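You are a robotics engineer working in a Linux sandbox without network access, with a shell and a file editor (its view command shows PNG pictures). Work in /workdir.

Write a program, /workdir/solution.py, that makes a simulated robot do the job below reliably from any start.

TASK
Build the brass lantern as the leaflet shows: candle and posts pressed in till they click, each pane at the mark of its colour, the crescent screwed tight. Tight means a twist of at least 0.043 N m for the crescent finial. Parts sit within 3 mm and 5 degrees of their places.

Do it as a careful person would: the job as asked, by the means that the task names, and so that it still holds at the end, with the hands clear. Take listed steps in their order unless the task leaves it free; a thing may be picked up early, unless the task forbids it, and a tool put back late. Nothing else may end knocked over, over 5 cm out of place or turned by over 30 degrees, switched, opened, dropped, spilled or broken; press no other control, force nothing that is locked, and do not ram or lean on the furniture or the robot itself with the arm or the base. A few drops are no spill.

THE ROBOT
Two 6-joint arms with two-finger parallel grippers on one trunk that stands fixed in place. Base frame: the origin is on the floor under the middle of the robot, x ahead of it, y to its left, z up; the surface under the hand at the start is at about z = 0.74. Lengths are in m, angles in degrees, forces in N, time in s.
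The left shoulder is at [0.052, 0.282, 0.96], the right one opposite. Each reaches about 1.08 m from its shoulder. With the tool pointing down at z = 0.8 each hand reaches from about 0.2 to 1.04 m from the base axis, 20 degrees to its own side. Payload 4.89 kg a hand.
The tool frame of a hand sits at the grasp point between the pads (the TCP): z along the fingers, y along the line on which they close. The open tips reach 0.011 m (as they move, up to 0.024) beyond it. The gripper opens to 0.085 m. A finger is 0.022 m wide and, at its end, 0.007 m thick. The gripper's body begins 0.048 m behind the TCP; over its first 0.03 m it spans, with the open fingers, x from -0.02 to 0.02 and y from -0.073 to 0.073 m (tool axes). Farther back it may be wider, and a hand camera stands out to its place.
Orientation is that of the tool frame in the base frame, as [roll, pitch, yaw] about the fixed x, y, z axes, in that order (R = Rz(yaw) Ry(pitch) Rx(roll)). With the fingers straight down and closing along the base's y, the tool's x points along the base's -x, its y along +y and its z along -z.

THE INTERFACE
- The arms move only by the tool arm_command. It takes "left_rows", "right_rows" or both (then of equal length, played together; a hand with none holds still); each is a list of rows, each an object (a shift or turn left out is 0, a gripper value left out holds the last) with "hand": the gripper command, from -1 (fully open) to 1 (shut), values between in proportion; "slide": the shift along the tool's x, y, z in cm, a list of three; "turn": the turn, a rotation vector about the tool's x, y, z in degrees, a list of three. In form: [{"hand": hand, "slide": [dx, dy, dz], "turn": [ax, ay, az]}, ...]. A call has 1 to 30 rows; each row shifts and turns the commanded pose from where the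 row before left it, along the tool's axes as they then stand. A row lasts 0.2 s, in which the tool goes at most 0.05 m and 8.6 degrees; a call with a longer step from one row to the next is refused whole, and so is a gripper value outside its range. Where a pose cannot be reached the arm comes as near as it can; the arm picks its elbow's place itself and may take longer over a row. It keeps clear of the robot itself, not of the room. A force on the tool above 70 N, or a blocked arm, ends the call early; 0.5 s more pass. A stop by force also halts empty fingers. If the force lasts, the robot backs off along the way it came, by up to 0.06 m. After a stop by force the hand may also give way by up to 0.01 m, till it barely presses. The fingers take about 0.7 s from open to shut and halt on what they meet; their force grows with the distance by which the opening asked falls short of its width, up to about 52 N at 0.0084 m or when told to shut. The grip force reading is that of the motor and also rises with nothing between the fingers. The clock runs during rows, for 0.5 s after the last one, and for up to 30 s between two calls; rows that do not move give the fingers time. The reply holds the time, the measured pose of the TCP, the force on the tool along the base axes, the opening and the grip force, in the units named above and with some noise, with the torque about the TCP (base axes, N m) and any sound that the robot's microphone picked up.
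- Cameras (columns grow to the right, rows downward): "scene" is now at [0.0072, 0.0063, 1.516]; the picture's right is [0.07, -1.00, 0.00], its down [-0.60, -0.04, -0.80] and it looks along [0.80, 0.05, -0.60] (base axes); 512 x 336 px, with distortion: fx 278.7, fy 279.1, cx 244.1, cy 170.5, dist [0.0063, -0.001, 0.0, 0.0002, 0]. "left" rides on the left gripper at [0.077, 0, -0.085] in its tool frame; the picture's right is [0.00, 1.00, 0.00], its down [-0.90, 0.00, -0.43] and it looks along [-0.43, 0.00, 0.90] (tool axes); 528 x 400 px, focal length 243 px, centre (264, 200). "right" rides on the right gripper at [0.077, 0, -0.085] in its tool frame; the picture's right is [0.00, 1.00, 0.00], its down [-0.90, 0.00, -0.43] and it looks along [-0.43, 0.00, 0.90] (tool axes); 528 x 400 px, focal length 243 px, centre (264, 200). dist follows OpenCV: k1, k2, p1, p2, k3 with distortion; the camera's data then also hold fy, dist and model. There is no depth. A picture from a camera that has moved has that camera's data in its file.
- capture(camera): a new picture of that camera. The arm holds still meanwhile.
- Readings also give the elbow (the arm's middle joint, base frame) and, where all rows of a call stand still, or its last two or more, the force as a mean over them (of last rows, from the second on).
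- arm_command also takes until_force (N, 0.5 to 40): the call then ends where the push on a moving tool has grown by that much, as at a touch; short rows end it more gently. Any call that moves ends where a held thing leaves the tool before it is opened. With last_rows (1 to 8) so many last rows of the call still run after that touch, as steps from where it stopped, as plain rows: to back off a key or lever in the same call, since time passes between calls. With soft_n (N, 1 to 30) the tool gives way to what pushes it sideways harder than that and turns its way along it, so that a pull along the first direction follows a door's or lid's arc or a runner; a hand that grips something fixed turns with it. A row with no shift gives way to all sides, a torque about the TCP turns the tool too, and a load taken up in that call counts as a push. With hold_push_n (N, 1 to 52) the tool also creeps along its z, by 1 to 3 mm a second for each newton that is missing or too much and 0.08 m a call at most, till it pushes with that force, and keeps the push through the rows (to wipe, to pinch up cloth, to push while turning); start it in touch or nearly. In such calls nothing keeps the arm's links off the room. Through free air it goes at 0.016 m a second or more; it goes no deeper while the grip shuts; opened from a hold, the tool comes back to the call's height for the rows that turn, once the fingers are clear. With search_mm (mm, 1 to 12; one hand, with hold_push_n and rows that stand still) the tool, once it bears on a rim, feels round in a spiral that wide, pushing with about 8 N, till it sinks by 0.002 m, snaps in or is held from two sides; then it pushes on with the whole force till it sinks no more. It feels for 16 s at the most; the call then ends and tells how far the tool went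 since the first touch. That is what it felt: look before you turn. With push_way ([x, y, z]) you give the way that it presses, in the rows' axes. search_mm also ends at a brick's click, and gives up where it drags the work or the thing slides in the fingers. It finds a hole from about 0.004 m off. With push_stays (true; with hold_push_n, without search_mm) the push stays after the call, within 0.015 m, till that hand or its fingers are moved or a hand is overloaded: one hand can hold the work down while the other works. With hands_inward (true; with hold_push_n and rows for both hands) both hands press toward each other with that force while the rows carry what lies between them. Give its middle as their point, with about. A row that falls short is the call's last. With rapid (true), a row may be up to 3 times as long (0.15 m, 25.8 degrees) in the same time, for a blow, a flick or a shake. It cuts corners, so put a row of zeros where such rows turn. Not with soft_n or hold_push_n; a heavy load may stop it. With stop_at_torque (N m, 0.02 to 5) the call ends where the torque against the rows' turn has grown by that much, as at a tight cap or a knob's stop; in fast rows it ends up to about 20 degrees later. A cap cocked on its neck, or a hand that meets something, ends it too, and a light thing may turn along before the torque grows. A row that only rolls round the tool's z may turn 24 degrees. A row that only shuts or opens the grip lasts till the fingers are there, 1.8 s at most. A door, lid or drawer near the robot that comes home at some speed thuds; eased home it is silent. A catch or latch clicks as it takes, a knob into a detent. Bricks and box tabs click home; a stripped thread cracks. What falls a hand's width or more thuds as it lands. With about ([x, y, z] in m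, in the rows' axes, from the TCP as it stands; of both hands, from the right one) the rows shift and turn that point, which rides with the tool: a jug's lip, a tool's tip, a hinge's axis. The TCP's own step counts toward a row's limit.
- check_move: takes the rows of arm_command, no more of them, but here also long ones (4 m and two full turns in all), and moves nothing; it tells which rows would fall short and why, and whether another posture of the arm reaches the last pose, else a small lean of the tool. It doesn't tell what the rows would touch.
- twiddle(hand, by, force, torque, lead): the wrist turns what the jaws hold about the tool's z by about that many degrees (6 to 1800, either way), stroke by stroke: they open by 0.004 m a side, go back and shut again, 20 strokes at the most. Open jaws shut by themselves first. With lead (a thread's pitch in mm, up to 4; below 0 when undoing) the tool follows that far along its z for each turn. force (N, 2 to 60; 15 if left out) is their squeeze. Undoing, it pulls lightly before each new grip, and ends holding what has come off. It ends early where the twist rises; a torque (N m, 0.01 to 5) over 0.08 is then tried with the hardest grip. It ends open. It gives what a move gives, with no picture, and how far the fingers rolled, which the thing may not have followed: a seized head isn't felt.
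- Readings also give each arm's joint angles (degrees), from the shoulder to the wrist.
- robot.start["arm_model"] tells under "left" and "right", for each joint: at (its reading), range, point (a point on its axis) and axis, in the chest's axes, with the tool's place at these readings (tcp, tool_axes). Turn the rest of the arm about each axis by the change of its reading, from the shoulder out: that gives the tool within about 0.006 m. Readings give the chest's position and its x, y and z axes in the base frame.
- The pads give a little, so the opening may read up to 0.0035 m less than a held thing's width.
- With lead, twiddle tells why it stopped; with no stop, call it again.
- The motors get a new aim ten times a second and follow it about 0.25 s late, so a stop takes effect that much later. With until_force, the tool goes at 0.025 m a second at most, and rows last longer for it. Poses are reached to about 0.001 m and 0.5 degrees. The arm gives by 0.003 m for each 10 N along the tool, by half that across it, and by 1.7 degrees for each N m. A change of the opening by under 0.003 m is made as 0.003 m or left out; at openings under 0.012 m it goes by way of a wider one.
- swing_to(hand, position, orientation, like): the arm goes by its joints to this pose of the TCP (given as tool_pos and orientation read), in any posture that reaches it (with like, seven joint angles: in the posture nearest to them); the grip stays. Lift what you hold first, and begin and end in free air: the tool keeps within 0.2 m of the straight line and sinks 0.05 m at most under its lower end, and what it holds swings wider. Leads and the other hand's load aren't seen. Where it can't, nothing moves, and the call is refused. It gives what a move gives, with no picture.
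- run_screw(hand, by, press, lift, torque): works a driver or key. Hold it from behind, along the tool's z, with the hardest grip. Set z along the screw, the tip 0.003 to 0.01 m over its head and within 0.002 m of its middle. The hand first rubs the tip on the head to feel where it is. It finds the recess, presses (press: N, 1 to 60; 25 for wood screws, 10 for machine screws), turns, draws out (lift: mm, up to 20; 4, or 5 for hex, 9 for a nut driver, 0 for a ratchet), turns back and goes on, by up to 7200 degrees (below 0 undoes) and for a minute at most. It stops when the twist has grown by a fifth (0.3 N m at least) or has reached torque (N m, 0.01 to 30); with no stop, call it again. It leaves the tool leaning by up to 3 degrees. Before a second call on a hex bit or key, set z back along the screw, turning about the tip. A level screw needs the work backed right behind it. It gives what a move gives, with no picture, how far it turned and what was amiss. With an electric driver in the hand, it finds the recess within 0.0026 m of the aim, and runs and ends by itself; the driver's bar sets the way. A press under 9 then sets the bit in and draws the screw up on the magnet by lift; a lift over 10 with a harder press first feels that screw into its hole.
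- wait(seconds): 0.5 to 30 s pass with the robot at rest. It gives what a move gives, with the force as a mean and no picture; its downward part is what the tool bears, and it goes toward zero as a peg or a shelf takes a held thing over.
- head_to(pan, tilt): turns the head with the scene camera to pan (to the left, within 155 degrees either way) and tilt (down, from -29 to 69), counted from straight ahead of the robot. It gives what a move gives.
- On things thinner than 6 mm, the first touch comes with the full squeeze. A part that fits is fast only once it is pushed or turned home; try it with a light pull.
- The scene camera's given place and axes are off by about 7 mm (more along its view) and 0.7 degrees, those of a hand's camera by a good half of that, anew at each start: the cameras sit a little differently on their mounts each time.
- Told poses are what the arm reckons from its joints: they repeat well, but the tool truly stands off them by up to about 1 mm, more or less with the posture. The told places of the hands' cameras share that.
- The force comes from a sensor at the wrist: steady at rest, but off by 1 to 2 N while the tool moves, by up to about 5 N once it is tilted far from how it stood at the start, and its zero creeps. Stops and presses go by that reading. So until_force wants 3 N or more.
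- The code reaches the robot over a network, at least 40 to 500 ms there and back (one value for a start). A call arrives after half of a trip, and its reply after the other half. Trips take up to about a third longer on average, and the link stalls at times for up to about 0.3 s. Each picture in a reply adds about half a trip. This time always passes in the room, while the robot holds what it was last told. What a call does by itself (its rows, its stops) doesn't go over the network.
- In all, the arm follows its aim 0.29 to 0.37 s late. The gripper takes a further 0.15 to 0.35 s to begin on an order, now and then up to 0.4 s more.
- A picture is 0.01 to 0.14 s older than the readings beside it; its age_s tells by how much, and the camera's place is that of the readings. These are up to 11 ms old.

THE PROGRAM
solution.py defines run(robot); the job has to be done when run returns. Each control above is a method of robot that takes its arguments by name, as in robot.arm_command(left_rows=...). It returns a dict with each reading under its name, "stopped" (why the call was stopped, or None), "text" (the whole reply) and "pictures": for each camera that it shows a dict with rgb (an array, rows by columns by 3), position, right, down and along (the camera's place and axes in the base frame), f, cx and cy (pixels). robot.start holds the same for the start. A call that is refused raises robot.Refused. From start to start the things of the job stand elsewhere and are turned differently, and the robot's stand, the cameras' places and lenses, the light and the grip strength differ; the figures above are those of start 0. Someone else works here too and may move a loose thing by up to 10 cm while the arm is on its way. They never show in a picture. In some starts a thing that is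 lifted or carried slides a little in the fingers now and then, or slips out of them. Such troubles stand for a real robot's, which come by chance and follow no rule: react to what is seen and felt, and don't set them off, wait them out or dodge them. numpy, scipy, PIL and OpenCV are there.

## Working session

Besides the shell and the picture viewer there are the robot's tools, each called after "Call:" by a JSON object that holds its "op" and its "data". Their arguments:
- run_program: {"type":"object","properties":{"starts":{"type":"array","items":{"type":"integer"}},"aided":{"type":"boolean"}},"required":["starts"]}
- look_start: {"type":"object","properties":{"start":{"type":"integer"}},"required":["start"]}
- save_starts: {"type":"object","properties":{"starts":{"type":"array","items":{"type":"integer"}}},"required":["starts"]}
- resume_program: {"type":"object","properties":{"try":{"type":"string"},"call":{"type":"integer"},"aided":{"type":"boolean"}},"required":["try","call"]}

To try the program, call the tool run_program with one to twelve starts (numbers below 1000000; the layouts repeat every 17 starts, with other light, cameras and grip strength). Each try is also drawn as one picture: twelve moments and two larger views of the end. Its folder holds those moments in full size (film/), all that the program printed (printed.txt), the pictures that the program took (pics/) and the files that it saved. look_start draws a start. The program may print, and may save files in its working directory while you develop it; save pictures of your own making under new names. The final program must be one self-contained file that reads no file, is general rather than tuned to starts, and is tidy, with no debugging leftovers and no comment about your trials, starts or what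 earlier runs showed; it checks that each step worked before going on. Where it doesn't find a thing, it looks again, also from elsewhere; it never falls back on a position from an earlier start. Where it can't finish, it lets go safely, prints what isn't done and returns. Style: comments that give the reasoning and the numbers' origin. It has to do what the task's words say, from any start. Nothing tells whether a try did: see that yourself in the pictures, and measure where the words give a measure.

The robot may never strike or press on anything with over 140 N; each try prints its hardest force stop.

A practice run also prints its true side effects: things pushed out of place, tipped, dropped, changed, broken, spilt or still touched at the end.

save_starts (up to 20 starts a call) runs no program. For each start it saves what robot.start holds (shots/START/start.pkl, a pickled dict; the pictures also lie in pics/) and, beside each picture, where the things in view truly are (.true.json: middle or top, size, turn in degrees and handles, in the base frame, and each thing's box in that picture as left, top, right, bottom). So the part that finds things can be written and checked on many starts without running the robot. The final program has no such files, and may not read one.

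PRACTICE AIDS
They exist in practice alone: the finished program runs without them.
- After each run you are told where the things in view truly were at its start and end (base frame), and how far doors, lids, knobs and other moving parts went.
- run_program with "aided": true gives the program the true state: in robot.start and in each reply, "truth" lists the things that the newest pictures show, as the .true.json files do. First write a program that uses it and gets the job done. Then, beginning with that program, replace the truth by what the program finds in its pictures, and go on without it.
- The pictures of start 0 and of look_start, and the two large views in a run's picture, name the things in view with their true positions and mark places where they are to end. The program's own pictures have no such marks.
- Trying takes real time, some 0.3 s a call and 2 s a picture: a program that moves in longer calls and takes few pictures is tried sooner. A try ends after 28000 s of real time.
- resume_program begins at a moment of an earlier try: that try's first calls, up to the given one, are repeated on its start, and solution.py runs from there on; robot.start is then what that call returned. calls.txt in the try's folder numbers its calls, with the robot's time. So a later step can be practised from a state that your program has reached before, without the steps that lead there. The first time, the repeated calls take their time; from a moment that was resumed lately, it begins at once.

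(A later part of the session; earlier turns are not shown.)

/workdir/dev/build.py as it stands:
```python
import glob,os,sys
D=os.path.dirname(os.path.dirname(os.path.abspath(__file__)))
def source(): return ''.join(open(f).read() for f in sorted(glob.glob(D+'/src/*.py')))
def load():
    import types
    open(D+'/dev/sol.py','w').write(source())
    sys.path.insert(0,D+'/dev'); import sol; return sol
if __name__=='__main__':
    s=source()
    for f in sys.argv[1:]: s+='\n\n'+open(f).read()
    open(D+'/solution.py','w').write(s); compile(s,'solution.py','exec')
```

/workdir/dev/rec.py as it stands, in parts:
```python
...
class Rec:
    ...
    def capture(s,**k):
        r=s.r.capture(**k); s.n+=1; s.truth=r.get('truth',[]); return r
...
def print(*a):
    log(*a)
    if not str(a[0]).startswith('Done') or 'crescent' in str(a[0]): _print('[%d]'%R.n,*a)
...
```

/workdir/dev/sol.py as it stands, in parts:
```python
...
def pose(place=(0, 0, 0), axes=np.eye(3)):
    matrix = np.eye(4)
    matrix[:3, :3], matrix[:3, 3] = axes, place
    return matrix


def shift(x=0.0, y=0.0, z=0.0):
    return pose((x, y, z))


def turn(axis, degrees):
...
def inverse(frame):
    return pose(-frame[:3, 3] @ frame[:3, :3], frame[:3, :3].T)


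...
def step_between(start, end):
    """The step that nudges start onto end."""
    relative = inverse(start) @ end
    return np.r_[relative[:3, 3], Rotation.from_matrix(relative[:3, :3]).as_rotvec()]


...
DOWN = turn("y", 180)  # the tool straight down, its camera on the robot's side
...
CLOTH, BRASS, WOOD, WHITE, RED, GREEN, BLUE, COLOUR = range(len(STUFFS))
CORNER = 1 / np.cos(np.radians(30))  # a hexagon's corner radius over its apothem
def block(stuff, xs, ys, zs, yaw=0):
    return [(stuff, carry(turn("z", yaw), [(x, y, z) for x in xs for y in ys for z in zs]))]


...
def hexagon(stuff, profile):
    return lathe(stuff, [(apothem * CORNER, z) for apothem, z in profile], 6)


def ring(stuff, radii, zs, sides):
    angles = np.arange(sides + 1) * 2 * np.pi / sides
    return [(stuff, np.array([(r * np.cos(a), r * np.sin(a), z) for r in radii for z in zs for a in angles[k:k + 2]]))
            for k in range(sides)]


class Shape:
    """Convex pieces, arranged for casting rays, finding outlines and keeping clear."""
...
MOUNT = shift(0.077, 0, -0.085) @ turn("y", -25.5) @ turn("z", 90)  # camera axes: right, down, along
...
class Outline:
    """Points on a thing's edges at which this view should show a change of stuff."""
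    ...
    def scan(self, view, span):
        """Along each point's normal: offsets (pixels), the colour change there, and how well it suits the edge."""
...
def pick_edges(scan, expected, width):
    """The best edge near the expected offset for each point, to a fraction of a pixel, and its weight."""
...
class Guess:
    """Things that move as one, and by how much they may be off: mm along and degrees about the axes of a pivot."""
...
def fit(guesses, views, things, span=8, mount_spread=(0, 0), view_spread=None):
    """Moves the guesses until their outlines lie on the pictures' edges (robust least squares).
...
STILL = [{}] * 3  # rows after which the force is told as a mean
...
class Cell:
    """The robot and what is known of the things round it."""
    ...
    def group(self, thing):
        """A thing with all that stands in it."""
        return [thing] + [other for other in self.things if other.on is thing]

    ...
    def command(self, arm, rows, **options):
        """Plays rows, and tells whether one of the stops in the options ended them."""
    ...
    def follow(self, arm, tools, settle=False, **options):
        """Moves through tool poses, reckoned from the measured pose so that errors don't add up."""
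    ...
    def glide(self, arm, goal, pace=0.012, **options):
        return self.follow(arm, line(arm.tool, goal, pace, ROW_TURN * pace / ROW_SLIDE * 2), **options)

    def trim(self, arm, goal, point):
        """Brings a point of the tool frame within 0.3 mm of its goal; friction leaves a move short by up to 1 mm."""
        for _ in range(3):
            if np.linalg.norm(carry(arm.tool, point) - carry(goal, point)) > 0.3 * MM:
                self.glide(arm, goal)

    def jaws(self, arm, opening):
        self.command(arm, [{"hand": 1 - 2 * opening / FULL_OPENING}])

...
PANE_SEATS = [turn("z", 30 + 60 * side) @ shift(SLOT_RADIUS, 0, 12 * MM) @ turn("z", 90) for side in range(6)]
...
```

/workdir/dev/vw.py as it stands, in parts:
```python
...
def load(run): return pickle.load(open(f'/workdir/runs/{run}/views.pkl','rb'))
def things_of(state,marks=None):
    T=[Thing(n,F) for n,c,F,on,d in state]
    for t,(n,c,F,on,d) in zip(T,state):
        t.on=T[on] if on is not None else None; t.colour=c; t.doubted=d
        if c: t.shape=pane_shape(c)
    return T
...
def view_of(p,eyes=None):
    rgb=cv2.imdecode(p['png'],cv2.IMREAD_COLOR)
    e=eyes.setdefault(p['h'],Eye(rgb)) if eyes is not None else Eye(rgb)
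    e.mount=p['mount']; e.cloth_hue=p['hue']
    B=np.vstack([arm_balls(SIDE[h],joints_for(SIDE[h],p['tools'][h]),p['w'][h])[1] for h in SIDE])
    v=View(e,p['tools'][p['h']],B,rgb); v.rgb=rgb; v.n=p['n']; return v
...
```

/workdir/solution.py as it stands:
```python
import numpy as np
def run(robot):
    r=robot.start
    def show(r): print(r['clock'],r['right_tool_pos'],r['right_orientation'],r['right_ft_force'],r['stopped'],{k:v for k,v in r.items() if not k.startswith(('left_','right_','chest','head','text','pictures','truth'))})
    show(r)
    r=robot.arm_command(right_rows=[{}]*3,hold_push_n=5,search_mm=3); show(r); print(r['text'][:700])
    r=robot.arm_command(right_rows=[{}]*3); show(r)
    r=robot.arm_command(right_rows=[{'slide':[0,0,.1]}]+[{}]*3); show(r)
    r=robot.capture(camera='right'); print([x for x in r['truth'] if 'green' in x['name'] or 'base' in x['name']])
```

View /workdir/view/a.png

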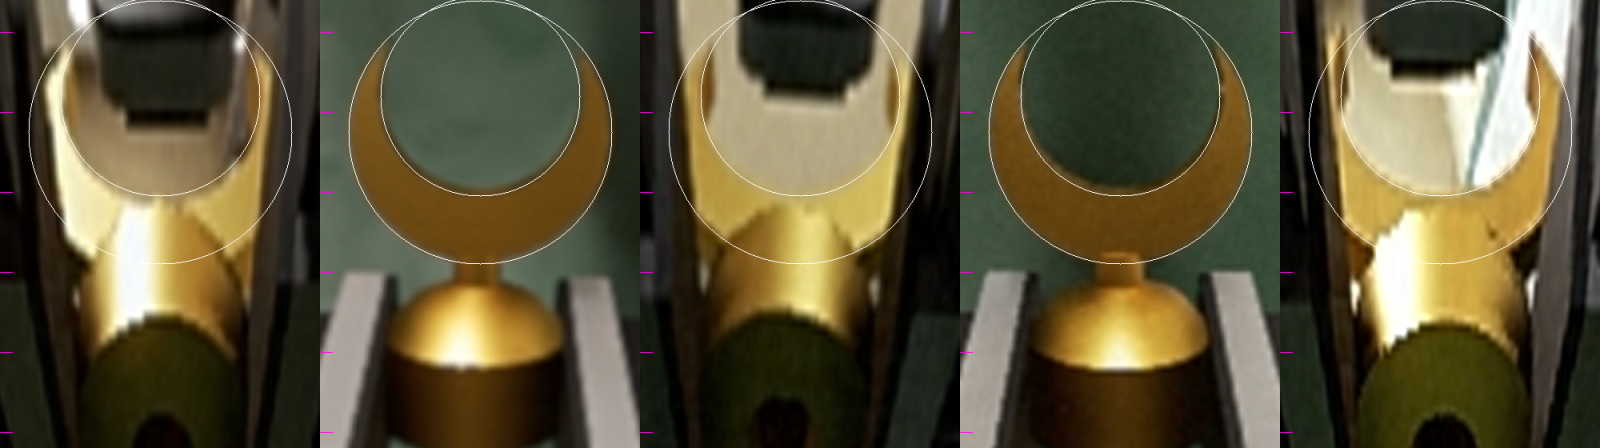

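```bash
cd /workdir/dev; cat > t9.py <<'EOF'
from vw import *
import sol
runs=['017_start0','017_start3','018_start5','018_start8','018_start10','018_start11','018_start12']
def shape(marks,k,top,foot,rim):
    pieces = hexagon(BRASS, [(foot, 0), (foot, 4.5), (rim, 10)]) + hexagon(BRASS, [(43, 6), (43, 12)])
    pieces += ring(BRASS, (42 * CORNER, rim * CORNER), (8, top-.1), 6) + ring(BRASS, (18.5, 22.3), (12, 22), 12)
    for side, stuff in enumerate(marks):
        pieces += block(stuff, (56.3*k, 63.1*k), (-16.8*k, 16.8*k), (top-.2, top), 30 + 60 * side)
        pieces += block(stuff, (rim-.1, rim+.1), (-16.8*k, 16.8*k), (14, 24), 30 + 60 * side)
    return Shape(pieces)
D=[]
for run in runs:
    P=load(run); st=pickle.load(open(f'../runs/{run}/state_base.pkl','rb')); T=things_of(st['state']); eyes={}; V=[view_of(p,eyes) for p in P if st['n']-27<p['n']<=st['n']]; D.append((st,T,eyes,V)); del P
for k in (.992,1,1.008,1.016):
    E=[];Z=[]
    for st,T,eyes,V in D:
        b=T[0]; b.shape=shape(st['marks'],k,28,68.8,65*k)
        for h,e in eyes.items():
            e.mount=st['mounts'][h=='right']; vs=[v for v in V if v.eye is e]
            fit([Guess([b],(4,4,0,0,0,3))],vs,T,4,(5,.4),[.01]*len(vs)); r=[]
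            for v in vs:
                o=Outline(v,v.camera,b,T); off,w=pick_edges(o.scan(v,3),np.zeros(len(o.points)),1.2); r+=list(off[(w>.5)&(o.points[:,2]>.027)])
            E.append(np.mean(np.minimum(np.abs(r),1)**2)**.5); Z.append(step_between(MOUNT,e.mount)[2]*1e3)
    print(k,np.mean(E).round(4),np.mean(Z).round(2),np.array(E))
EOF
python t9.py
```

```text
0.992 0.4249 3.91 [0.46 0.4  0.41 0.52 0.32 0.39 0.39 0.47 0.5  0.4  0.45 0.42 0.47 0.35]
1 0.4123 2.49 [0.46 0.39 0.39 0.51 0.31 0.37 0.39 0.48 0.48 0.4  0.43 0.39 0.45 0.33]
1.008 0.4002 1.1 [0.45 0.39 0.39 0.49 0.29 0.36 0.38 0.48 0.46 0.38 0.4  0.37 0.44 0.32]
1.016 0.3998 -0.24 [0.45 0.39 0.37 0.48 0.29 0.36 0.38 0.49 0.47 0.38 0.41 0.37 0.44 0.32]
```

```bash
cd /workdir/dev; cat > t10.py <<'EOF'
import pickle,numpy as np,sys,re
for run in sys.argv[1:]:
    P=pickle.load(open(f'../runs/{run}/views.pkl','rb')); H={}
    for p in P:
        b=[x for x in p['truth'] if 'base' in x['name']]
        if not b: continue
        for x in p['truth']:
            d=(np.array(x['centre'])-b[0]['centre'])*1e3; r=np.hypot(*d[:2])
            if 'pane' in x['name'] and r<60 and d[2]<50:
                k=round(((np.degrees(np.arctan2(d[1],d[0]))-b[0]['yaw'])%360-30)/60)%6
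                h=H.setdefault(k,[])
                if not h or h[-1][2]!=x['tilt']: h.append((p['n'],round(float(r),1),x['tilt']))
    print(run)
    for k in sorted(H,key=lambda k:H[k][0][0]): print('  ',k,H[k])
EOF
python t10.py 017_start0 017_start3 018_start10 018_start11 018_start12; grep -h "check pane\|press" ../runs/018_start10/log.txt | sed -n 8,22p | cut -c1-250; grep -h "check pane\|press" ../runs/018_start11/log.txt | sed -n 8,22p | cut -c1-250
```

```text
017_start0
   4 [(338, 49.8, 0)]
   2 [(366, 51.1, 0)]
   3 [(400, 50.0, 0)]
   1 [(426, 50.8, 0)]
   0 [(452, 49.6, 0)]
   5 [(479, 51.1, 2), (639, 51.9, 3)]
017_start3
   1 [(350, 50.0, 0)]
   5 [(377, 50.2, 0)]
   0 [(429, 50.4, 0)]
   4 [(462, 50.7, 0)]
   3 [(489, 50.4, 0)]
   2 [(525, 49.5, 0)]
018_start10
   3 [(333, 49.6, 0)]
   5 [(367, 50.8, 0)]
   4 [(395, 48.1, 3)]
   2 [(422, 53.0, 3)]
   0 [(450, 49.2, 2)]
   1 [(477, 51.0, 0)]
018_start11
   3 [(326, 49.6, 0)]
   2 [(351, 48.1, 2)]
   1 [(378, 50.8, 0)]
   5 [(412, 53.1, 3)]
   0 [(438, 51.0, 0)]
   4 [(471, 51.3, 2)]
018_start12
   4 [(340, 52.2, 2)]
   2 [(367, 50.2, 0)]
   3 [(395, 50.6, 0)]
   1 [(422, 47.3, 3)]
   0 [(449, 49.2, 0)]
   5 [(476, 50.0, 0)]
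[330 662s]  press True start [-0.2  0.4] (-0.4 1.0 -0.8|1 1 5) (-0.7 0.9 -0.8|0 1 2)
[334 666s]  check pane 0.5 [[('pane', 28, 0.71), ('base', 938, 0.6)]] [ 0.   0.7  0.1  0.9 -0.6 -1.2] truth (array([-0.8,  0.9,  0.2]), 0)
[364 722s]  press True start [-0.4  0.1] (-0.4 0.5 14.2|-2 1 5) (-0.7 0.8 10.9|-0 1 2) (-0.9 0.6 9.4|-0 0 1) (-0.8 0.6 7.5|-1 0 2) (-0.5 0.9 6.0|-0 3 4) (-0.6 0.8 4.1|-0 0 2) (-0.7 0.9 2.2|-0 0 1) (-0.9 0.9 1.2|-1 -1 3) (-0.9 0.9 1.2|-0 -0 2)
[368 725s]  check pane 0.5 [[('pane', 31, 0.83), ('base', 937, 0.64)]] [ 0.   0.2 -0.4 -0.  -0.1 -1.2] truth (array([-0.3, -0.7,  0.7]), 0)
[392 780s]  press True start [-0.6  1.1] (0.2 0.3 0.2|-0 0 3) (0.2 0.3 0.2|-1 0 3)
[396 783s]  check pane 2.2 [[('pane', 35, 0.79), ('base', 791, 0.6)]] [ 0.6 -0.4 -0.   1.2  1.1 -0.3] truth (array([-1. , -1.2,  0.3]), 3)
[419 830s]  press True start [-0.7  0.3] (0.7 -0.2 0.5|1 -1 3) (0.7 -0.0 0.5|1 -1 1)
[423 834s]  check pane 1.7 [[('pane', 97, 0.4), ('base', 1082, 0.63)]] [-0.3  0.2 -1.6  0.9  0.3 -0.8] truth (array([ 2.5, -0.8,  2. ]), 3)
[447 885s]  press True start [0.4 0.2] (0.6 -0.4 -1.3|0 -0 2) (0.6 -0.4 -1.3|-0 -1 2)
[451 889s]  check pane 0.4 [[('pane', 27, 0.73), ('base', 812, 0.62)]] [ 0.2  0.   0.   0.3  0.1 -0.1] truth (array([ 0.9, -0.7,  0.3]), 2)
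[474 942s]  press True start [0.7 0.9] (1.2 0.1 -0.2|0 -0 3) (1.4 0.0 -0.2|-0 0 3)
[478 945s]  check pane 1.0 [[('pane', 31, 0.93), ('base', 1037, 0.42)]] [-0.3  0.4 -0.8  0.5 -0.4  0.3] truth (array([-0.5, -0.9,  1.1]), 0)
[502 994s]  press True start [0.4 1. ] (0.7 -0.2 -1.3|-0 -0 2)
[532 1056s]  press True start [-0.7 -0.8] (0.7 0.3 -0.4|-1 -0 3) (-0.4 0.2 -0.6|-0 -0 2)
[571 1135s]  press True start [-0.  0.] (-0.2 0.4 -0.5|0 1 2) (-0.1 0.5 -0.6|0 1 5) (-0.1 0.5 -0.6|-0 1 4)
[323 610s]  press True start [-0.2  0.3] (0.5 0.5 0.9|0 -0 3) (0.5 0.4 0.9|0 -0 3)
[327 613s]  check pane 0.8 [[('pane', 39, 0.79), ('base', 786, 0.66)]] [ 0.   0.2 -0.2 -0.6  0.3 -1.1] truth (array([0.9, 0. , 0.7]), 0)
[348 658s]  press True start [0.1 0.1] (-0.6 -0.1 0.8|0 1 3) (-0.6 -0.1 0.8|-0 1 1)
[352 662s]  check pane 2.2 [[('pane', 46, 0.59), ('base', 759, 0.65)]] [ 0.1  0.  -1.1 -1.3 -1.7  0.1] truth (array([ 0.7, -2.9,  1.5]), 2)
[375 709s]  press True start [ 0.2 -0.3] (-0.3 -0.7 0.6|0 -0 3) (-0.3 -0.7 0.6|0 0 3)
[379 712s]  check pane 0.5 [[('pane', 33, 0.97), ('base', 889, 0.64)]] [-0.2 -0.7 -0.2 -0.3  0.3  0.6] truth (array([ 0.8, -0.2,  0.7]), 0)
[409 770s]  press True start [-0.6  0.2] (-0.1 -0.4 11.8|0 -2 1) (0.1 -0.3 10.8|0 -1 1) (-0.1 -0.6 8.7|0 -1 0) (-0.1 -0.5 6.6|-0 -1 0) (-0.2 -0.5 4.6|0 -1 0) (-0.1 -0.9 3.0|0 -1 1) (-0.7 -0.8 1.2|1 -1 1) (-0.5 -0.8 0.4|0 -1 2) (-0.5 -0.9 0.4|0 -0 2)
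[413 774s]  check pane 2.7 [[('pane', 72, 0.43), ('base', 1067, 0.54)]] [ 0.5 -0.3  2.5  0.7 -0.3  0.5] truth (array([-0.3, -3.9, -2.1]), 3)
[435 816s]  press True start [-0.4  0.1] (0.1 0.2 -0.7|0 -0 1)
[439 819s]  check pane 1.7 [[('pane', 34, 0.27), ('base', 978, 0.61)]] [ 0.1  0.2 -1.  -0.6  1.2  0.2] truth (array([ 0.9, -0.5,  1.5]), 0)
[468 873s]  press True start [-0.3  1.6] (-0.5 -0.7 10.8|-0 -1 1) (-0.5 -0.7 8.8|0 -0 2) (-0.7 -0.6 7.4|-1 -1 2) (-0.4 -0.5 6.3|-0 -1 3) (-0.5 -0.7 4.4|-1 -1 3) (-0.6 -0.7 2.5|-0 -0 3) (-0.5 -0.7 1.3|-1 -1 3) (-0.5 -0.6 1.1|-0 -0 3)
[472 876s]  check pane 2.9 [[('pane', 67, 0.44), ('base', 987, 0.58)]] [ 0.5  0.4 -0.9 -2.5  0.6 -0.2] truth (array([0.4, 0.2, 1.4]), 2)
[497 925s]  press True start [0.2 0.8] (0.3 0.1 -0.4|0 -0 4) (0.3 0.2 -0.3|0 0 1)
[527 984s]  press True start [0.5 0.2] (0.2 0.2 -0.9|1 -0 4) (0.2 0.1 -0.9|1 -0 2)
[568 1070s]  press True start [0.2 0. ] (-0.2 0.2 -0.2|1 -1 3) (-0.2 0.2 -0.2|1 -0 3)
```

```bash
cd /workdir/dev; cat > t11.py <<'EOF'
from vw import *
import re
rows=[]
for run in sys.argv[1:]:
    P=load(run); C={c['n']:c for c in pickle.load(open(f'../runs/{run}/calls.pkl','rb'))}
    for l in open(f'../runs/{run}/log.txt'):
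        m=re.match(r'\[(\d+).*check pane',l)
        if not m: continue
        n=int(m.group(1)); c=C[n-4]; h='right' if 'right_rows' in c['k'] else 'left'; r=c['r']
        tool=pose(r[h+'_tool_pos'],Rotation.from_euler('xyz',r[h+'_orientation'],degrees=True).as_matrix())
        p=next(p for p in P if p['n']==n); T=things_of(p['state']); b=T[0].frame
        S=min((b@q for q in PANE_SEATS),key=lambda S:np.linalg.norm(S[:2,3]-tool[:2,3])); L=inverse(S)@tool
        y=L[:3,1]*np.sign(L[1,1])
        tr=[x for q in P if n-1<=q['n']<=n for x in q['truth']]; bb=[x for x in tr if 'base' in x['name']][0]
        x=min([x for x in tr if 'pane' in x['name']],key=lambda x:np.linalg.norm(np.array(x['centre'][:2])-S[:2,3]))
        F=np.array(r[h+'_ft_force'])@S[:3,:3]; r2=C[n-3]['r']
        rows.append('%d true tilt %d r %.1f | tcp along %.1f across(in+) %.1f | lean(top in+) %.1f twist %.1f | F %s | jaw-open shift %s %s'%(n,x['tilt'],np.hypot(*(np.array(x['centre'])-bb['centre'])[:2])*1e3,L[0,3]*1e3,L[1,3]*1e3,-np.degrees(y[2]),np.degrees(y[0]),F.round(1),((np.array(r2[h+'_tool_pos'])-tool[:3,3])@S[:3,:3]*1e3).round(1),run))
print('\n'.join(sorted(rows,key=lambda s:s.split()[3])))
EOF
python t11.py 018_start5 018_start8 018_start10 018_start11 018_start12
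```

```text
341 true tilt 0 r 50.0 | tcp along 0.6 across(in+) -0.2 | lean(top in+) 0.0 twist 0.2 | F [-0.6 -0.6  1.1] | jaw-open shift [-0.   0.1 -0. ] 018_start5
368 true tilt 0 r 50.2 | tcp along 0.1 across(in+) -0.3 | lean(top in+) -0.0 twist 1.1 | F [ 0.  -0.7  3. ] | jaw-open shift [ 0.7  0.3 -0.9] 018_start5
395 true tilt 0 r 50.6 | tcp along 1.0 across(in+) 0.1 | lean(top in+) 0.3 twist 1.3 | F [-0.2 -2.3  3.1] | jaw-open shift [ 0.1 -0.  -0.9] 018_start5
347 true tilt 0 r 51.0 | tcp along 0.4 across(in+) -0.1 | lean(top in+) -0.0 twist -1.0 | F [-0.5 -1.5  1.7] | jaw-open shift [-0.5  0.2  0. ] 018_start8
373 true tilt 0 r 50.9 | tcp along 0.8 across(in+) -0.4 | lean(top in+) -0.0 twist -0.4 | F [-1.1  0.4  3. ] | jaw-open shift [ 0.3  0.2 -0.7] 018_start8
400 true tilt 0 r 50.3 | tcp along -0.0 across(in+) 0.3 | lean(top in+) 0.0 twist -0.1 | F [0.4 0.6 2.9] | jaw-open shift [ 0.3 -0.1 -1. ] 018_start8
426 true tilt 0 r 50.0 | tcp along 0.5 across(in+) 0.7 | lean(top in+) 0.5 twist 0.8 | F [ 0.7 -0.4  3.5] | jaw-open shift [-0.1 -1.3 -1. ] 018_start8
334 true tilt 0 r 49.6 | tcp along 1.2 across(in+) 0.0 | lean(top in+) -0.1 twist 0.2 | F [-0.4  0.2  0.3] | jaw-open shift [0. 0. 0.] 018_start10
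368 true tilt 0 r 50.8 | tcp along 0.7 across(in+) -0.3 | lean(top in+) -0.2 twist 1.3 | F [1.1 0.5 1.1] | jaw-open shift [ 0.1 -0.3 -0.8] 018_start10
478 true tilt 0 r 51.0 | tcp along 0.8 across(in+) 0.1 | lean(top in+) -0.0 twist 0.7 | F [-1.2 -1.7  2.5] | jaw-open shift [-0.1 -0.  -0.7] 018_start10
327 true tilt 0 r 49.6 | tcp along -0.1 across(in+) -0.1 | lean(top in+) 0.0 twist -1.0 | F [ 0.1 -0.2  2.6] | jaw-open shift [-0.  -0.4 -0.7] 018_start11
379 true tilt 0 r 50.8 | tcp along -1.0 across(in+) -0.1 | lean(top in+) -0.3 twist -1.1 | F [0.1 0.  2.5] | jaw-open shift [ 0.1  0.1 -1.2] 018_start11
439 true tilt 0 r 51.0 | tcp along 0.6 across(in+) -0.2 | lean(top in+) -0.2 twist 0.9 | F [-0.4 -0.3  0.3] | jaw-open shift [0. 0. 0.] 018_start11
368 true tilt 0 r 50.2 | tcp along 0.5 across(in+) -1.0 | lean(top in+) -0.1 twist 0.6 | F [ 0.5 -0.   3.8] | jaw-open shift [-0.1  0.2 -1.1] 018_start12
396 true tilt 0 r 50.6 | tcp along 0.1 across(in+) -0.6 | lean(top in+) -0.1 twist 0.2 | F [-0.2 -0.7  4.4] | jaw-open shift [ 0.3 -0.1 -1.2] 018_start12
450 true tilt 0 r 49.2 | tcp along 0.3 across(in+) -0.3 | lean(top in+) -0.1 twist -0.4 | F [-0.4 -0.2  3.9] | jaw-open shift [ 0.1 -0.2 -1.2] 018_start12
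477 true tilt 0 r 50.0 | tcp along -0.0 across(in+) -0.2 | lean(top in+) 0.0 twist -0.8 | F [-0.5 -1.   3.9] | jaw-open shift [ 0.2  0.  -1. ] 018_start12
451 true tilt 2 r 49.2 | tcp along 0.2 across(in+) 0.4 | lean(top in+) 0.2 twist 0.9 | F [ 1.1 -2.   2.4] | jaw-open shift [-0.1 -0.6 -0.7] 018_start10
352 true tilt 2 r 48.1 | tcp along 0.6 across(in+) -0.1 | lean(top in+) -0.3 twist 0.2 | F [ 0.6 -0.9  0.3] | jaw-open shift [0. 0. 0.] 018_start11
472 true tilt 2 r 51.3 | tcp along -1.0 across(in+) 0.1 | lean(top in+) 0.1 twist -1.3 | F [-0.2 -1.3  2.8] | jaw-open shift [0. 0. 0.] 018_start11
341 true tilt 2 r 52.2 | tcp along -1.8 across(in+) -0.2 | lean(top in+) 0.0 twist 0.8 | F [ 0.2 -1.   3.5] | jaw-open shift [ 0.2  0.2 -0.9] 018_start12
396 true tilt 3 r 48.1 | tcp along -0.3 across(in+) -0.1 | lean(top in+) 0.3 twist -0.1 | F [0.8 0.6 2.3] | jaw-open shift [ 0.1 -0.2 -0.5] 018_start10
423 true tilt 3 r 53.0 | tcp along 0.8 across(in+) -0.4 | lean(top in+) 0.1 twist -0.5 | F [-0.5 -1.8  0. ] | jaw-open shift [ 0.   0.1 -0.3] 018_start10
413 true tilt 3 r 53.1 | tcp along 0.1 across(in+) -0.3 | lean(top in+) -0.3 twist -0.2 | F [-0.1 -0.7  1.3] | jaw-open shift [ 0.7  0.5 -0.1] 018_start11
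423 true tilt 3 r 47.3 | tcp along 0.1 across(in+) -0.5 | lean(top in+) 0.2 twist -0.6 | F [ 0.1 -0.2  3.6] | jaw-open shift [ 0.1  0.1 -1.2] 018_start12
```

```bash
cd /workdir; cat > dev/x1.py <<'EOF'
def run(robot):
    robot.start['pictures']={h:{'rgb':np.zeros((400,528,3),np.uint8)} for h in('left','right')}
    c=Cell(robot); a=c.arms[1]
    def truth():
        r=robot.capture(camera='left'); x=min([x for x in r['truth'] if 'pane' in x['name']],key=lambda x:np.hypot(x['centre'][0]-.752,x['centre'][1]+.008)); return x['tilt'],round((x['centre'][0]-.702)*1e3)
    c.glide(a,shift(z=.008)@a.tool)
    T=shift(.7518,-.008,a.tool[2,3])@turn('z',-91.2)@DOWN; c.glide(a,T); c.trim(a,T,[0,0,0])
    c.glide(a,shift(z=-.026)@T,.0012,until_force=4); c.command(a,STILL); print(a.tool[:3,3],a.force); T=a.tool
    for mode in ('plain','cage','slow'):
        out=[]
        for k in range(9):
            c.follow(a,[shift(z=.004)@a.tool]); c.glide(a,shift(np.random.randn()*.0004,np.random.randn()*.0004,-.005)@T,.0012,until_force=4); c.command(a,STILL)
            c.follow(a,[shift(z=-.001)@a.tool],settle=True); f=a.force[2]
            w=[]
            if mode=='slow':
                c.command(a,[{'hand':1-2*.0075/.085}]+[{}]*4); w.append(a.opening)
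            c.jaws(a,.0184)
            t=[truth()]
            if mode=='cage':
                c.command(a,[{'hand':1-2*.007/.085}]+[{}]*4); w.append(a.opening); c.jaws(a,.0184); t.append(truth())
            out.append((f,w,t)); c.glide(a,T); c.jaws(a,0)
        print(mode,' '.join(str((float(f),w,t)) for f,w,t in out))
EOF
python dev/build.py dev/x1.py
```

```text
(no output)
```

Call:
{"op": "resume_program", "data": {"try": "018_start5", "call": 421, "aided": true}}

```text
start 5: the program ran to its end; ended at 1135 s after 259 calls; force stops 0; side effects: ln pane1 is still touched; picture: runs/020_start5/film.png
truly, at the start (base frame, m): lantern base middle [0.885, -0.07, 0.754], turned -90.0 degrees; red pane middle [0.777, -0.312, 0.798], turned -93.0 degrees; green pane middle [0.834, -0.445, 0.798], turned -93.0 degrees; blue pane middle [0.774, -0.376, 0.798], turned -93.0 degrees; red pane middle [0.838, -0.38, 0.798], turned -93.0 degrees; green pane middle [0.771, -0.441, 0.798], turned -93.0 degrees; blue pane middle [0.841, -0.315, 0.798], turned -93.0 degrees; lantern crown middle [1.017, 0.232, 0.747], turned -12.0 degrees; lantern dome middle [0.946, -0.403, 0.781], turned 149.0 degrees; battery candle middle [0.873, 0.065, 0.758], turned 50.0 degrees; lantern post middle [0.82, 0.323, 0.806], turned -107.0 degrees; lantern post middle [0.804, 0.27, 0.806], turned -107.0 degrees; lantern post middle [0.788, 0.217, 0.806], turned -107.0 degrees; lantern post middle [0.874, 0.306, 0.806], turned -107.0 degrees; lantern post middle [0.858, 0.253, 0.806], turned -107.0 degrees; lantern post middle [0.841, 0.201, 0.806], turned -107.0 degrees
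truly, at the end (base frame, m): lantern base middle [0.702, -0.007, 0.754], turned -91.0 degrees; red pane middle [0.677, 0.037, 0.802], turned -152.0 degrees; green pane middle [0.752, -0.008, 0.802], turned -91.0 degrees; blue pane middle [0.728, 0.036, 0.802], turned -32.0 degrees; green pane middle [0.652, -0.006, 0.802], turned -91.0 degrees; blue pane middle [0.841, -0.315, 0.798], turned -93.0 degrees; lantern crown middle [1.017, 0.232, 0.747], turned -12.0 degrees; lantern dome middle [0.946, -0.403, 0.781], turned 149.0 degrees; battery candle middle [0.702, -0.007, 0.784], turned 115.0 degrees; lantern post middle [0.651, -0.035, 0.811], turned -121.0 degrees; lantern post middle [0.751, -0.037, 0.811], turned -90.0 degrees; lantern post middle [0.701, -0.065, 0.811], turned -91.0 degrees; lantern post middle [0.703, 0.051, 0.811], turned -121.0 degrees; lantern post middle [0.652, 0.023, 0.811], turned -120.0 degrees; lantern post middle [0.753, 0.021, 0.811], turned -122.0 degrees; crescent finial middle [0.833, -0.219, 0.748], turned 160.0 degrees
[ 0.7519 -0.0079  0.8545] [-0.2  0.6  0.2]
plain (3.3, [], [(3, 52)]) (3.0, [], [(3, 52)]) (2.8, [], [(3, 52)]) (2.4, [], [(0, 50)]) (3.2, [], [(0, 51)]) (2.7, [], [(1, 49)]) (2.6, [], [(3, 52)]) (2.8, [], [(0, 50)]) (2.7, [], [(3, 52)])
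cage (2.8, [0.0059], [(0, 50), (0, 50)]) (2.7, [0.0082], [(0, 50), (0, 50)]) (3.0, [0.0082], [(3, 52), (0, 50)]) (3.4, [0.0059], [(3, 48), (0, 50)]) (2.9, [0.0059], [(3, 52), (3, 48)]) (2.9, [0.0059], [(3, 52), (0, 50)]) (2.3, [0.0059], [(3, 52), (2, 49)]) (2.8, [0.0082], [(1, 51), (0, 50)]) (3.0, [0.0059], [(0, 50), (0, 50)])
slow (3.0, [0.0082], [(0, 50)]) (3.1, [0.0082], [(2, 52)]) (2.8, [0.0082], [(0, 50)]) (2.6, [0.0082], [(0, 50)]) (2.5, [0.0082], [(0, 50)]) (3.2, [0.0082], [(1, 51)]) (2.7, [0.0082], [(3, 52)]) (3.7, [0.0082], [(0, 50)]) (3.0, [0.0082], [(0, 50)])
```

```bash
cd /workdir; ls; wc -l src/*.py dev/*.py; cat src/a_shapes.py
```

```text
dev
pics
runs
shots
solution.py
src
start0
view
   267 src/a_shapes.py
   111 src/b_robot.py
   401 src/c_vision.py
   253 src/d_cell.py
   178 src/e_finder.py
   173 src/f_hands.py
   281 src/g_job.py
    11 dev/build.py
    71 dev/cal0.py
    31 dev/col.py
   100 dev/fake.py
    25 dev/kin.py
    78 dev/lib0.py
    78 dev/lib1.py
     6 dev/mklay.py
    21 dev/mont.py
    47 dev/off.py
    18 dev/pk.py
    74 dev/rec.py
    34 dev/rect.py
  1664 dev/sol.py
     9 dev/sv.py
    22 dev/t1.py
    14 dev/t10.py
    18 dev/t11.py
    24 dev/t2.py
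    24 dev/t3.py
    15 dev/t4.py
    14 dev/t5.py
    15 dev/t6.py
    16 dev/t7.py
    31 dev/t8.py
    24 dev/t9.py
    14 dev/truthw.py
    34 dev/vw.py
    22 dev/x1.py
  4218 total
"""Builds the brass lantern in the leaflet's order: base, candle, posts, panes, crown, dome, crescent.

The parts are known as simple solids. The hand cameras find them on the green table and measure
them again before every grip and every insertion. The base is first set where both hands reach it
from straight above; one hand then works while the other lends its camera from the side.

Lengths are in m (the solids in mm), angles in degrees, forces in N. A pose is a 4 x 4 matrix.
"""
import heapq
from contextlib import suppress
from functools import lru_cache
from itertools import product

import cv2
import numpy as np
from scipy.optimize import linear_sum_assignment
from scipy.spatial import ConvexHull, cKDTree
from scipy.spatial.distance import cdist
from scipy.spatial.transform import Rotation

MM = 0.001
TABLE = 0.74  # height of the table top, from the task
UP = np.array([0.0, 0.0, 1.0])


class Trouble(Exception):
    """A step did not work out; the text says which and how."""


# ---------------------------------------------------------------------------------------------
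# Poses
# ---------------------------------------------------------------------------------------------

def pose(place=(0, 0, 0), axes=np.eye(3)):
    matrix = np.eye(4)
    matrix[:3, :3], matrix[:3, 3] = axes, place
    return matrix


def shift(x=0.0, y=0.0, z=0.0):
    return pose((x, y, z))


def turn(axis, degrees):
    i, j = {"x": (1, 2), "y": (2, 0), "z": (0, 1)}[axis]
    matrix = np.eye(4)
    matrix[i, i] = matrix[j, j] = np.cos(np.radians(degrees))
    matrix[j, i] = np.sin(np.radians(degrees))
    matrix[i, j] = -matrix[j, i]
    return matrix


def inverse(frame):
    return pose(-frame[:3, 3] @ frame[:3, :3], frame[:3, :3].T)


def carry(frame, points):
    """Points given in a frame, seen from outside it."""
    return np.asarray(points) @ frame[:3, :3].T + frame[:3, 3]


def nudged(frame, step):
    """The frame shifted by step[:3] and turned by step[3:] (radians), in its own axes."""
    return frame @ pose(step[:3], Rotation.from_rotvec(step[3:]).as_matrix())


def step_between(start, end):
    """The step that nudges start onto end."""
    relative = inverse(start) @ end
    return np.r_[relative[:3, 3], Rotation.from_matrix(relative[:3, :3]).as_rotvec()]


def apart(start, end):
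    """Distance and angle between two poses."""
    step = step_between(start, end)
    return np.linalg.norm(step[:3]), np.degrees(np.linalg.norm(step[3:]))


def yaw_of(frame):
    return np.degrees(np.arctan2(frame[1, 0], frame[0, 0]))


def lean_of(frame):
    return np.degrees(np.arccos(np.clip(frame[2, 2], -1, 1)))


def on_table(x, y, yaw):
    return shift(x, y, TABLE) @ turn("z", yaw)


DOWN = turn("y", 180)  # the tool straight down, its camera on the robot's side


# ---------------------------------------------------------------------------------------------
# The parts as unions of convex pieces. Sizes in mm, measured in close pictures and by the jaws.
# A part's frame sits in the middle of its foot with z up; hexagons have a corner on x.
# ---------------------------------------------------------------------------------------------

STUFFS = ("cloth", "brass", "wood", "white", "red", "green", "blue", "colour")
CLOTH, BRASS, WOOD, WHITE, RED, GREEN, BLUE, COLOUR = range(len(STUFFS))
CORNER = 1 / np.cos(np.radians(30))  # a hexagon's corner radius over its apothem


def block(stuff, xs, ys, zs, yaw=0):
    return [(stuff, carry(turn("z", yaw), [(x, y, z) for x in xs for y in ys for z in zs]))]


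def lathe(stuff, profile, sides=16):
    """A convex (radius, height) profile turned about z."""
    angles = np.arange(sides) * 2 * np.pi / sides
    return [(stuff, np.array([(r * np.cos(a), r * np.sin(a), z) for r, z in profile for a in angles]))]


def hexagon(stuff, profile):
    return lathe(stuff, [(apothem * CORNER, z) for apothem, z in profile], 6)


def ring(stuff, radii, zs, sides):
    angles = np.arange(sides + 1) * 2 * np.pi / sides
    return [(stuff, np.array([(r * np.cos(a), r * np.sin(a), z) for r in radii for z in zs for a in angles[k:k + 2]]))
            for k in range(sides)]


class Shape:
    """Convex pieces, arranged for casting rays, finding outlines and keeping clear."""

    def __init__(self, pieces):
        self.stuffs = np.array([stuff for stuff, _ in pieces])
        planes, edges, self.edge_piece, skin, centres = [], [], [], [], []
        for index, (_, corners) in enumerate(pieces):
            hull = ConvexHull(corners * MM)
            normals = hull.equations[:, :3]
            planes.append(hull.equations[np.unique(hull.equations.round(5), axis=0, return_index=True)[1]])
            for i, triangle in enumerate(hull.simplices):
                skin.append(self._dotted(hull.points[triangle]))
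                centres.append(np.broadcast_to(hull.points.mean(0), skin[-1].shape))
                for k, j in enumerate(hull.neighbors[i]):
                    if i < j and normals[i] @ normals[j] < 0.9999:
                        edges.append([*hull.points[np.delete(triangle, k)], normals[i], normals[j]])
                        self.edge_piece.append(index)
        self.planes = np.vstack(planes)
        self.first_plane = np.cumsum([0] + [len(p) for p in planes[:-1]])
        self.edges, self.edge_piece = np.array(edges), np.array(self.edge_piece)
        self.pieces = [corners * MM for _, corners in pieces]
        self.corners = np.vstack(self.pieces)
        self.middle = (self.corners.min(0) + self.corners.max(0)) / 2
        self.radius = np.linalg.norm(self.corners - self.middle, axis=1).max()
        skin, centres = np.vstack(skin), np.vstack(centres)
        fine, coarse = (np.unique((skin / (mm * MM)).round(), axis=0, return_index=True)[1] for mm in (3, 7))
        self.skin, self.coarse_skin = skin[fine], skin[coarse]
        self.core = 0.6 * skin[coarse] + 0.4 * centres[coarse]  # points well inside

    @staticmethod
    def _dotted(triangle):
        """Points about 3 mm apart on a triangle."""
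        n = int(np.linalg.norm(triangle - np.roll(triangle, 1, 0), axis=1).max() / (3 * MM)) + 1
        i, j = np.triu_indices(n + 1)
        return np.c_[i, j - i, n - j] / n @ triangle

    def cast(self, origin, rays):
        """Where each ray first meets the shape (in ray lengths; inf if never), and which stuff."""
        depth, stuff = np.full(len(rays), np.inf), np.full(len(rays), -1)
        toward = self.middle - origin
        near = toward @ toward - (rays @ toward) ** 2 / (rays ** 2).sum(1) < self.radius ** 2
        if near.any():
            slope = rays[near] @ self.planes[:, :3].T + 1e-12
            cross = -(self.planes[:, :3] @ origin + self.planes[:, 3]) / slope
            enter = np.maximum.reduceat(np.where(slope < 0, cross, -np.inf), self.first_plane, 1)
            leave = np.minimum.reduceat(np.where(slope > 0, cross, np.inf), self.first_plane, 1)
            enter[(enter > leave) | (enter < 0)] = np.inf
            depth[near], stuff[near] = enter.min(1), self.stuffs[enter.argmin(1)]
        return depth, stuff


SOCKET_RADIUS, SLOT_RADIUS = 57.4 * MM, 49.7 * MM
BASE_TOP = 27.8 * MM


@lru_cache(None)
def base_shape(marks=(COLOUR,) * 6):
    pieces = hexagon(BRASS, [(68.6, 0), (68.6, 4.5), (64.8, 10)]) + hexagon(BRASS, [(43, 6), (43, 12)])
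    pieces += ring(BRASS, (42 * CORNER, 64.8 * CORNER), (8, 27.7), 6) + ring(BRASS, (18.5, 22.3), (12, 22), 12)
    for side, stuff in enumerate(marks):
        pieces += block(stuff, (56.3, 63.1), (-16.8, 16.8), (27.6, 27.8), 30 + 60 * side)
        pieces += block(stuff, (64.7, 64.9), (-16.8, 16.8), (14, 24), 30 + 60 * side)
    return Shape(pieces)


@lru_cache(None)
def pane_shape(stuff=COLOUR):
    return Shape(block(BRASS, (-20.4, 20.4), (-2.2, 2.2), (0, 99.1)) + block(stuff, (-17.4, 17.4), (-2.25, 2.25), (3, 96)))


def crescent_pieces():
    """Between a circle of 16.5 mm round z = 37.5 and one of 12.5 mm round z = 42, which meet in the horns."""
    outer, inner = np.radians(np.linspace(-133, 133, 13)), np.radians(np.linspace(-112, 112, 13))
    rims = np.stack([np.c_[16.5 * np.sin(outer), 37.5 - 16.5 * np.cos(outer)],
                     np.c_[12.5 * np.sin(inner), 42 - 12.5 * np.cos(inner)]], 1)
    return [(BRASS, np.array([(x, y, z) for x, z in rims[k:k + 2].reshape(4, 2) for y in (-2, 2)])) for k in range(12)]


CANDLE = Shape(lathe(WHITE, [(18, 0), (18, 45)], 20) + lathe(BRASS, [(2, 45), (4.5, 51), (0.5, 63)], 8))
POST = Shape(lathe(BRASS, [(4, 0), (4, 14)], 12) + lathe(BRASS, [(5.3, 14), (5.3, 98)], 12)
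             + lathe(BRASS, [(6.7, 14), (6.7, 16), (5.3, 19)], 12) + lathe(BRASS, [(5.3, 51), (6.4, 56), (5.3, 61)], 12)
             + lathe(BRASS, [(5.3, 93), (6.8, 96), (6.8, 98.5)], 12) + lathe(BRASS, [(2.9, 98), (2.9, 106), (0.7, 113)], 12))
CROWN = Shape(ring(BRASS, (36 * CORNER, 62 * CORNER), (5, 14), 6) + ring(BRASS, (58 * CORNER, 62 * CORNER), (0, 5), 6))
DOME = Shape(hexagon(BRASS, [(35, 0), (35, 7.5)]) + hexagon(BRASS, [(43, 7.5), (43, 11.5)])
             + lathe(BRASS, [(35, 11.5), (39, 19), (40, 27), (37, 36), (28, 46), (11, 57)], 24)
             + lathe(BRASS, [(10.4, 55), (10.4, 74)]) + lathe(BRASS, [(2.5, 74), (2.5, 83)], 8))
FINIAL = Shape(lathe(BRASS, [(11.75, 0), (11.75, 12.5), (8.5, 16), (3, 18)]) + lathe(BRASS, [(2, 17), (2, 22)], 8)
               + crescent_pieces())
POST_RACK = Shape(block(WOOD, (-80, 80), (-50, 50), (0, 23.5)))
PANE_RACK = Shape(block(WOOD, (-100, 100), (-55, 55), (0, 26)))
# Where the parts stand in their racks.
POST_HOLES = [shift(x * MM, y * MM, 10 * MM) for y in (-28, 28) for x in (-55, 0, 55)]
PANE_GROOVES = [shift(x * MM, y * MM, 8 * MM) for y in (-32, 32) for x in (-65, 0, 65)]


def resting(shape, tipped):
    """The pose of a shape that lies tipped like this, its middle over the origin."""
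    x, y, _ = carry(tipped, shape.middle)
    return shift(-x, -y, -carry(tipped, shape.corners)[:, 2].min()) @ tipped


class Kind:
    """How a sort of thing rests, is gripped and goes in. Lengths in mm.

    period     the turn about z after which it is the same again; ROUND if any turn will do
    rests      the ways in which it can lie on the table
    top_grip   (point between the pads, level of the fingertips, width there, room for each finger, steepest tilt)
    side_grip  for one that lies: (distance along its axis, width there)
    depth      how far it sinks into its place
    aside      how far outside that place it is held up to the cameras, so that the cloth shows behind it
    press      for one that clicks: (level of its upper shoulder, opening at which the fingertips bear on that)"""

    def __init__(self, name, shape, period, rests=(np.eye(4),), top_grip=None, side_grip=None, depth=0, aside=0, press=None):
        self.name, self.shape, self.period = name, shape, period
        self.rests = [resting(shape, tipped) for tipped in rests]
        self.top_grip, self.side_grip, self.press = top_grip, side_grip, press
        self.depth, self.aside = depth * MM, aside * MM


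ROUND = 30  # steps in which a free turn is tried
KINDS = {kind.name: kind for kind in [
    Kind("base", base_shape(), 60, top_grip=((0, 0, 19), 13.3, 44.6, 4.7, 16)),  # by the candle's cup
    Kind("post rack", POST_RACK, 180),
    Kind("pane rack", PANE_RACK, 180),
    Kind("crown", CROWN, 60, top_grip=((0, 49, 10), 2, 26, 8, 36), depth=15),
    Kind("dome", DOME, 60, top_grip=((0, 0, 68), 58.5, 20.8, 9, 36), depth=8),
    Kind("candle", CANDLE, ROUND, (turn("y", 90), np.eye(4)), ((0, 0, 35), 25, 36, 7, 12), (11, 36), 13, 0, (45, 15)),
    Kind("finial", FINIAL, ROUND, (turn("x", -102),), ((0, 0, 28), 21, 4, 10, 0), (4, 23.5), 11, 80),
    Kind("post", POST, ROUND, (turn("y", 90),), ((0, 0, 96), 78, 13.4, 8, 36), (35, 10.6), 14, 60, (98.5, 7)),
    Kind("pane", pane_shape(), 180, (turn("x", 90),), ((0, 0, 92), 79, 4.4, 7, 24), (35, 40.8), 16, 50)]}


class Thing:
    """A part or rack and where it is believed to be."""

    def __init__(self, kind, frame=np.eye(4), on=None):
        self.kind, self.name, self.frame = KINDS[kind], kind, frame
        self.shape, self.period, self.colour = self.kind.shape, self.kind.period, None
        self.on = on  # the rack or base that it stands in
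        self.doubted = False  # whether it has to be looked for

    @property
    def middle(self):
        return carry(self.frame, self.shape.middle)
```

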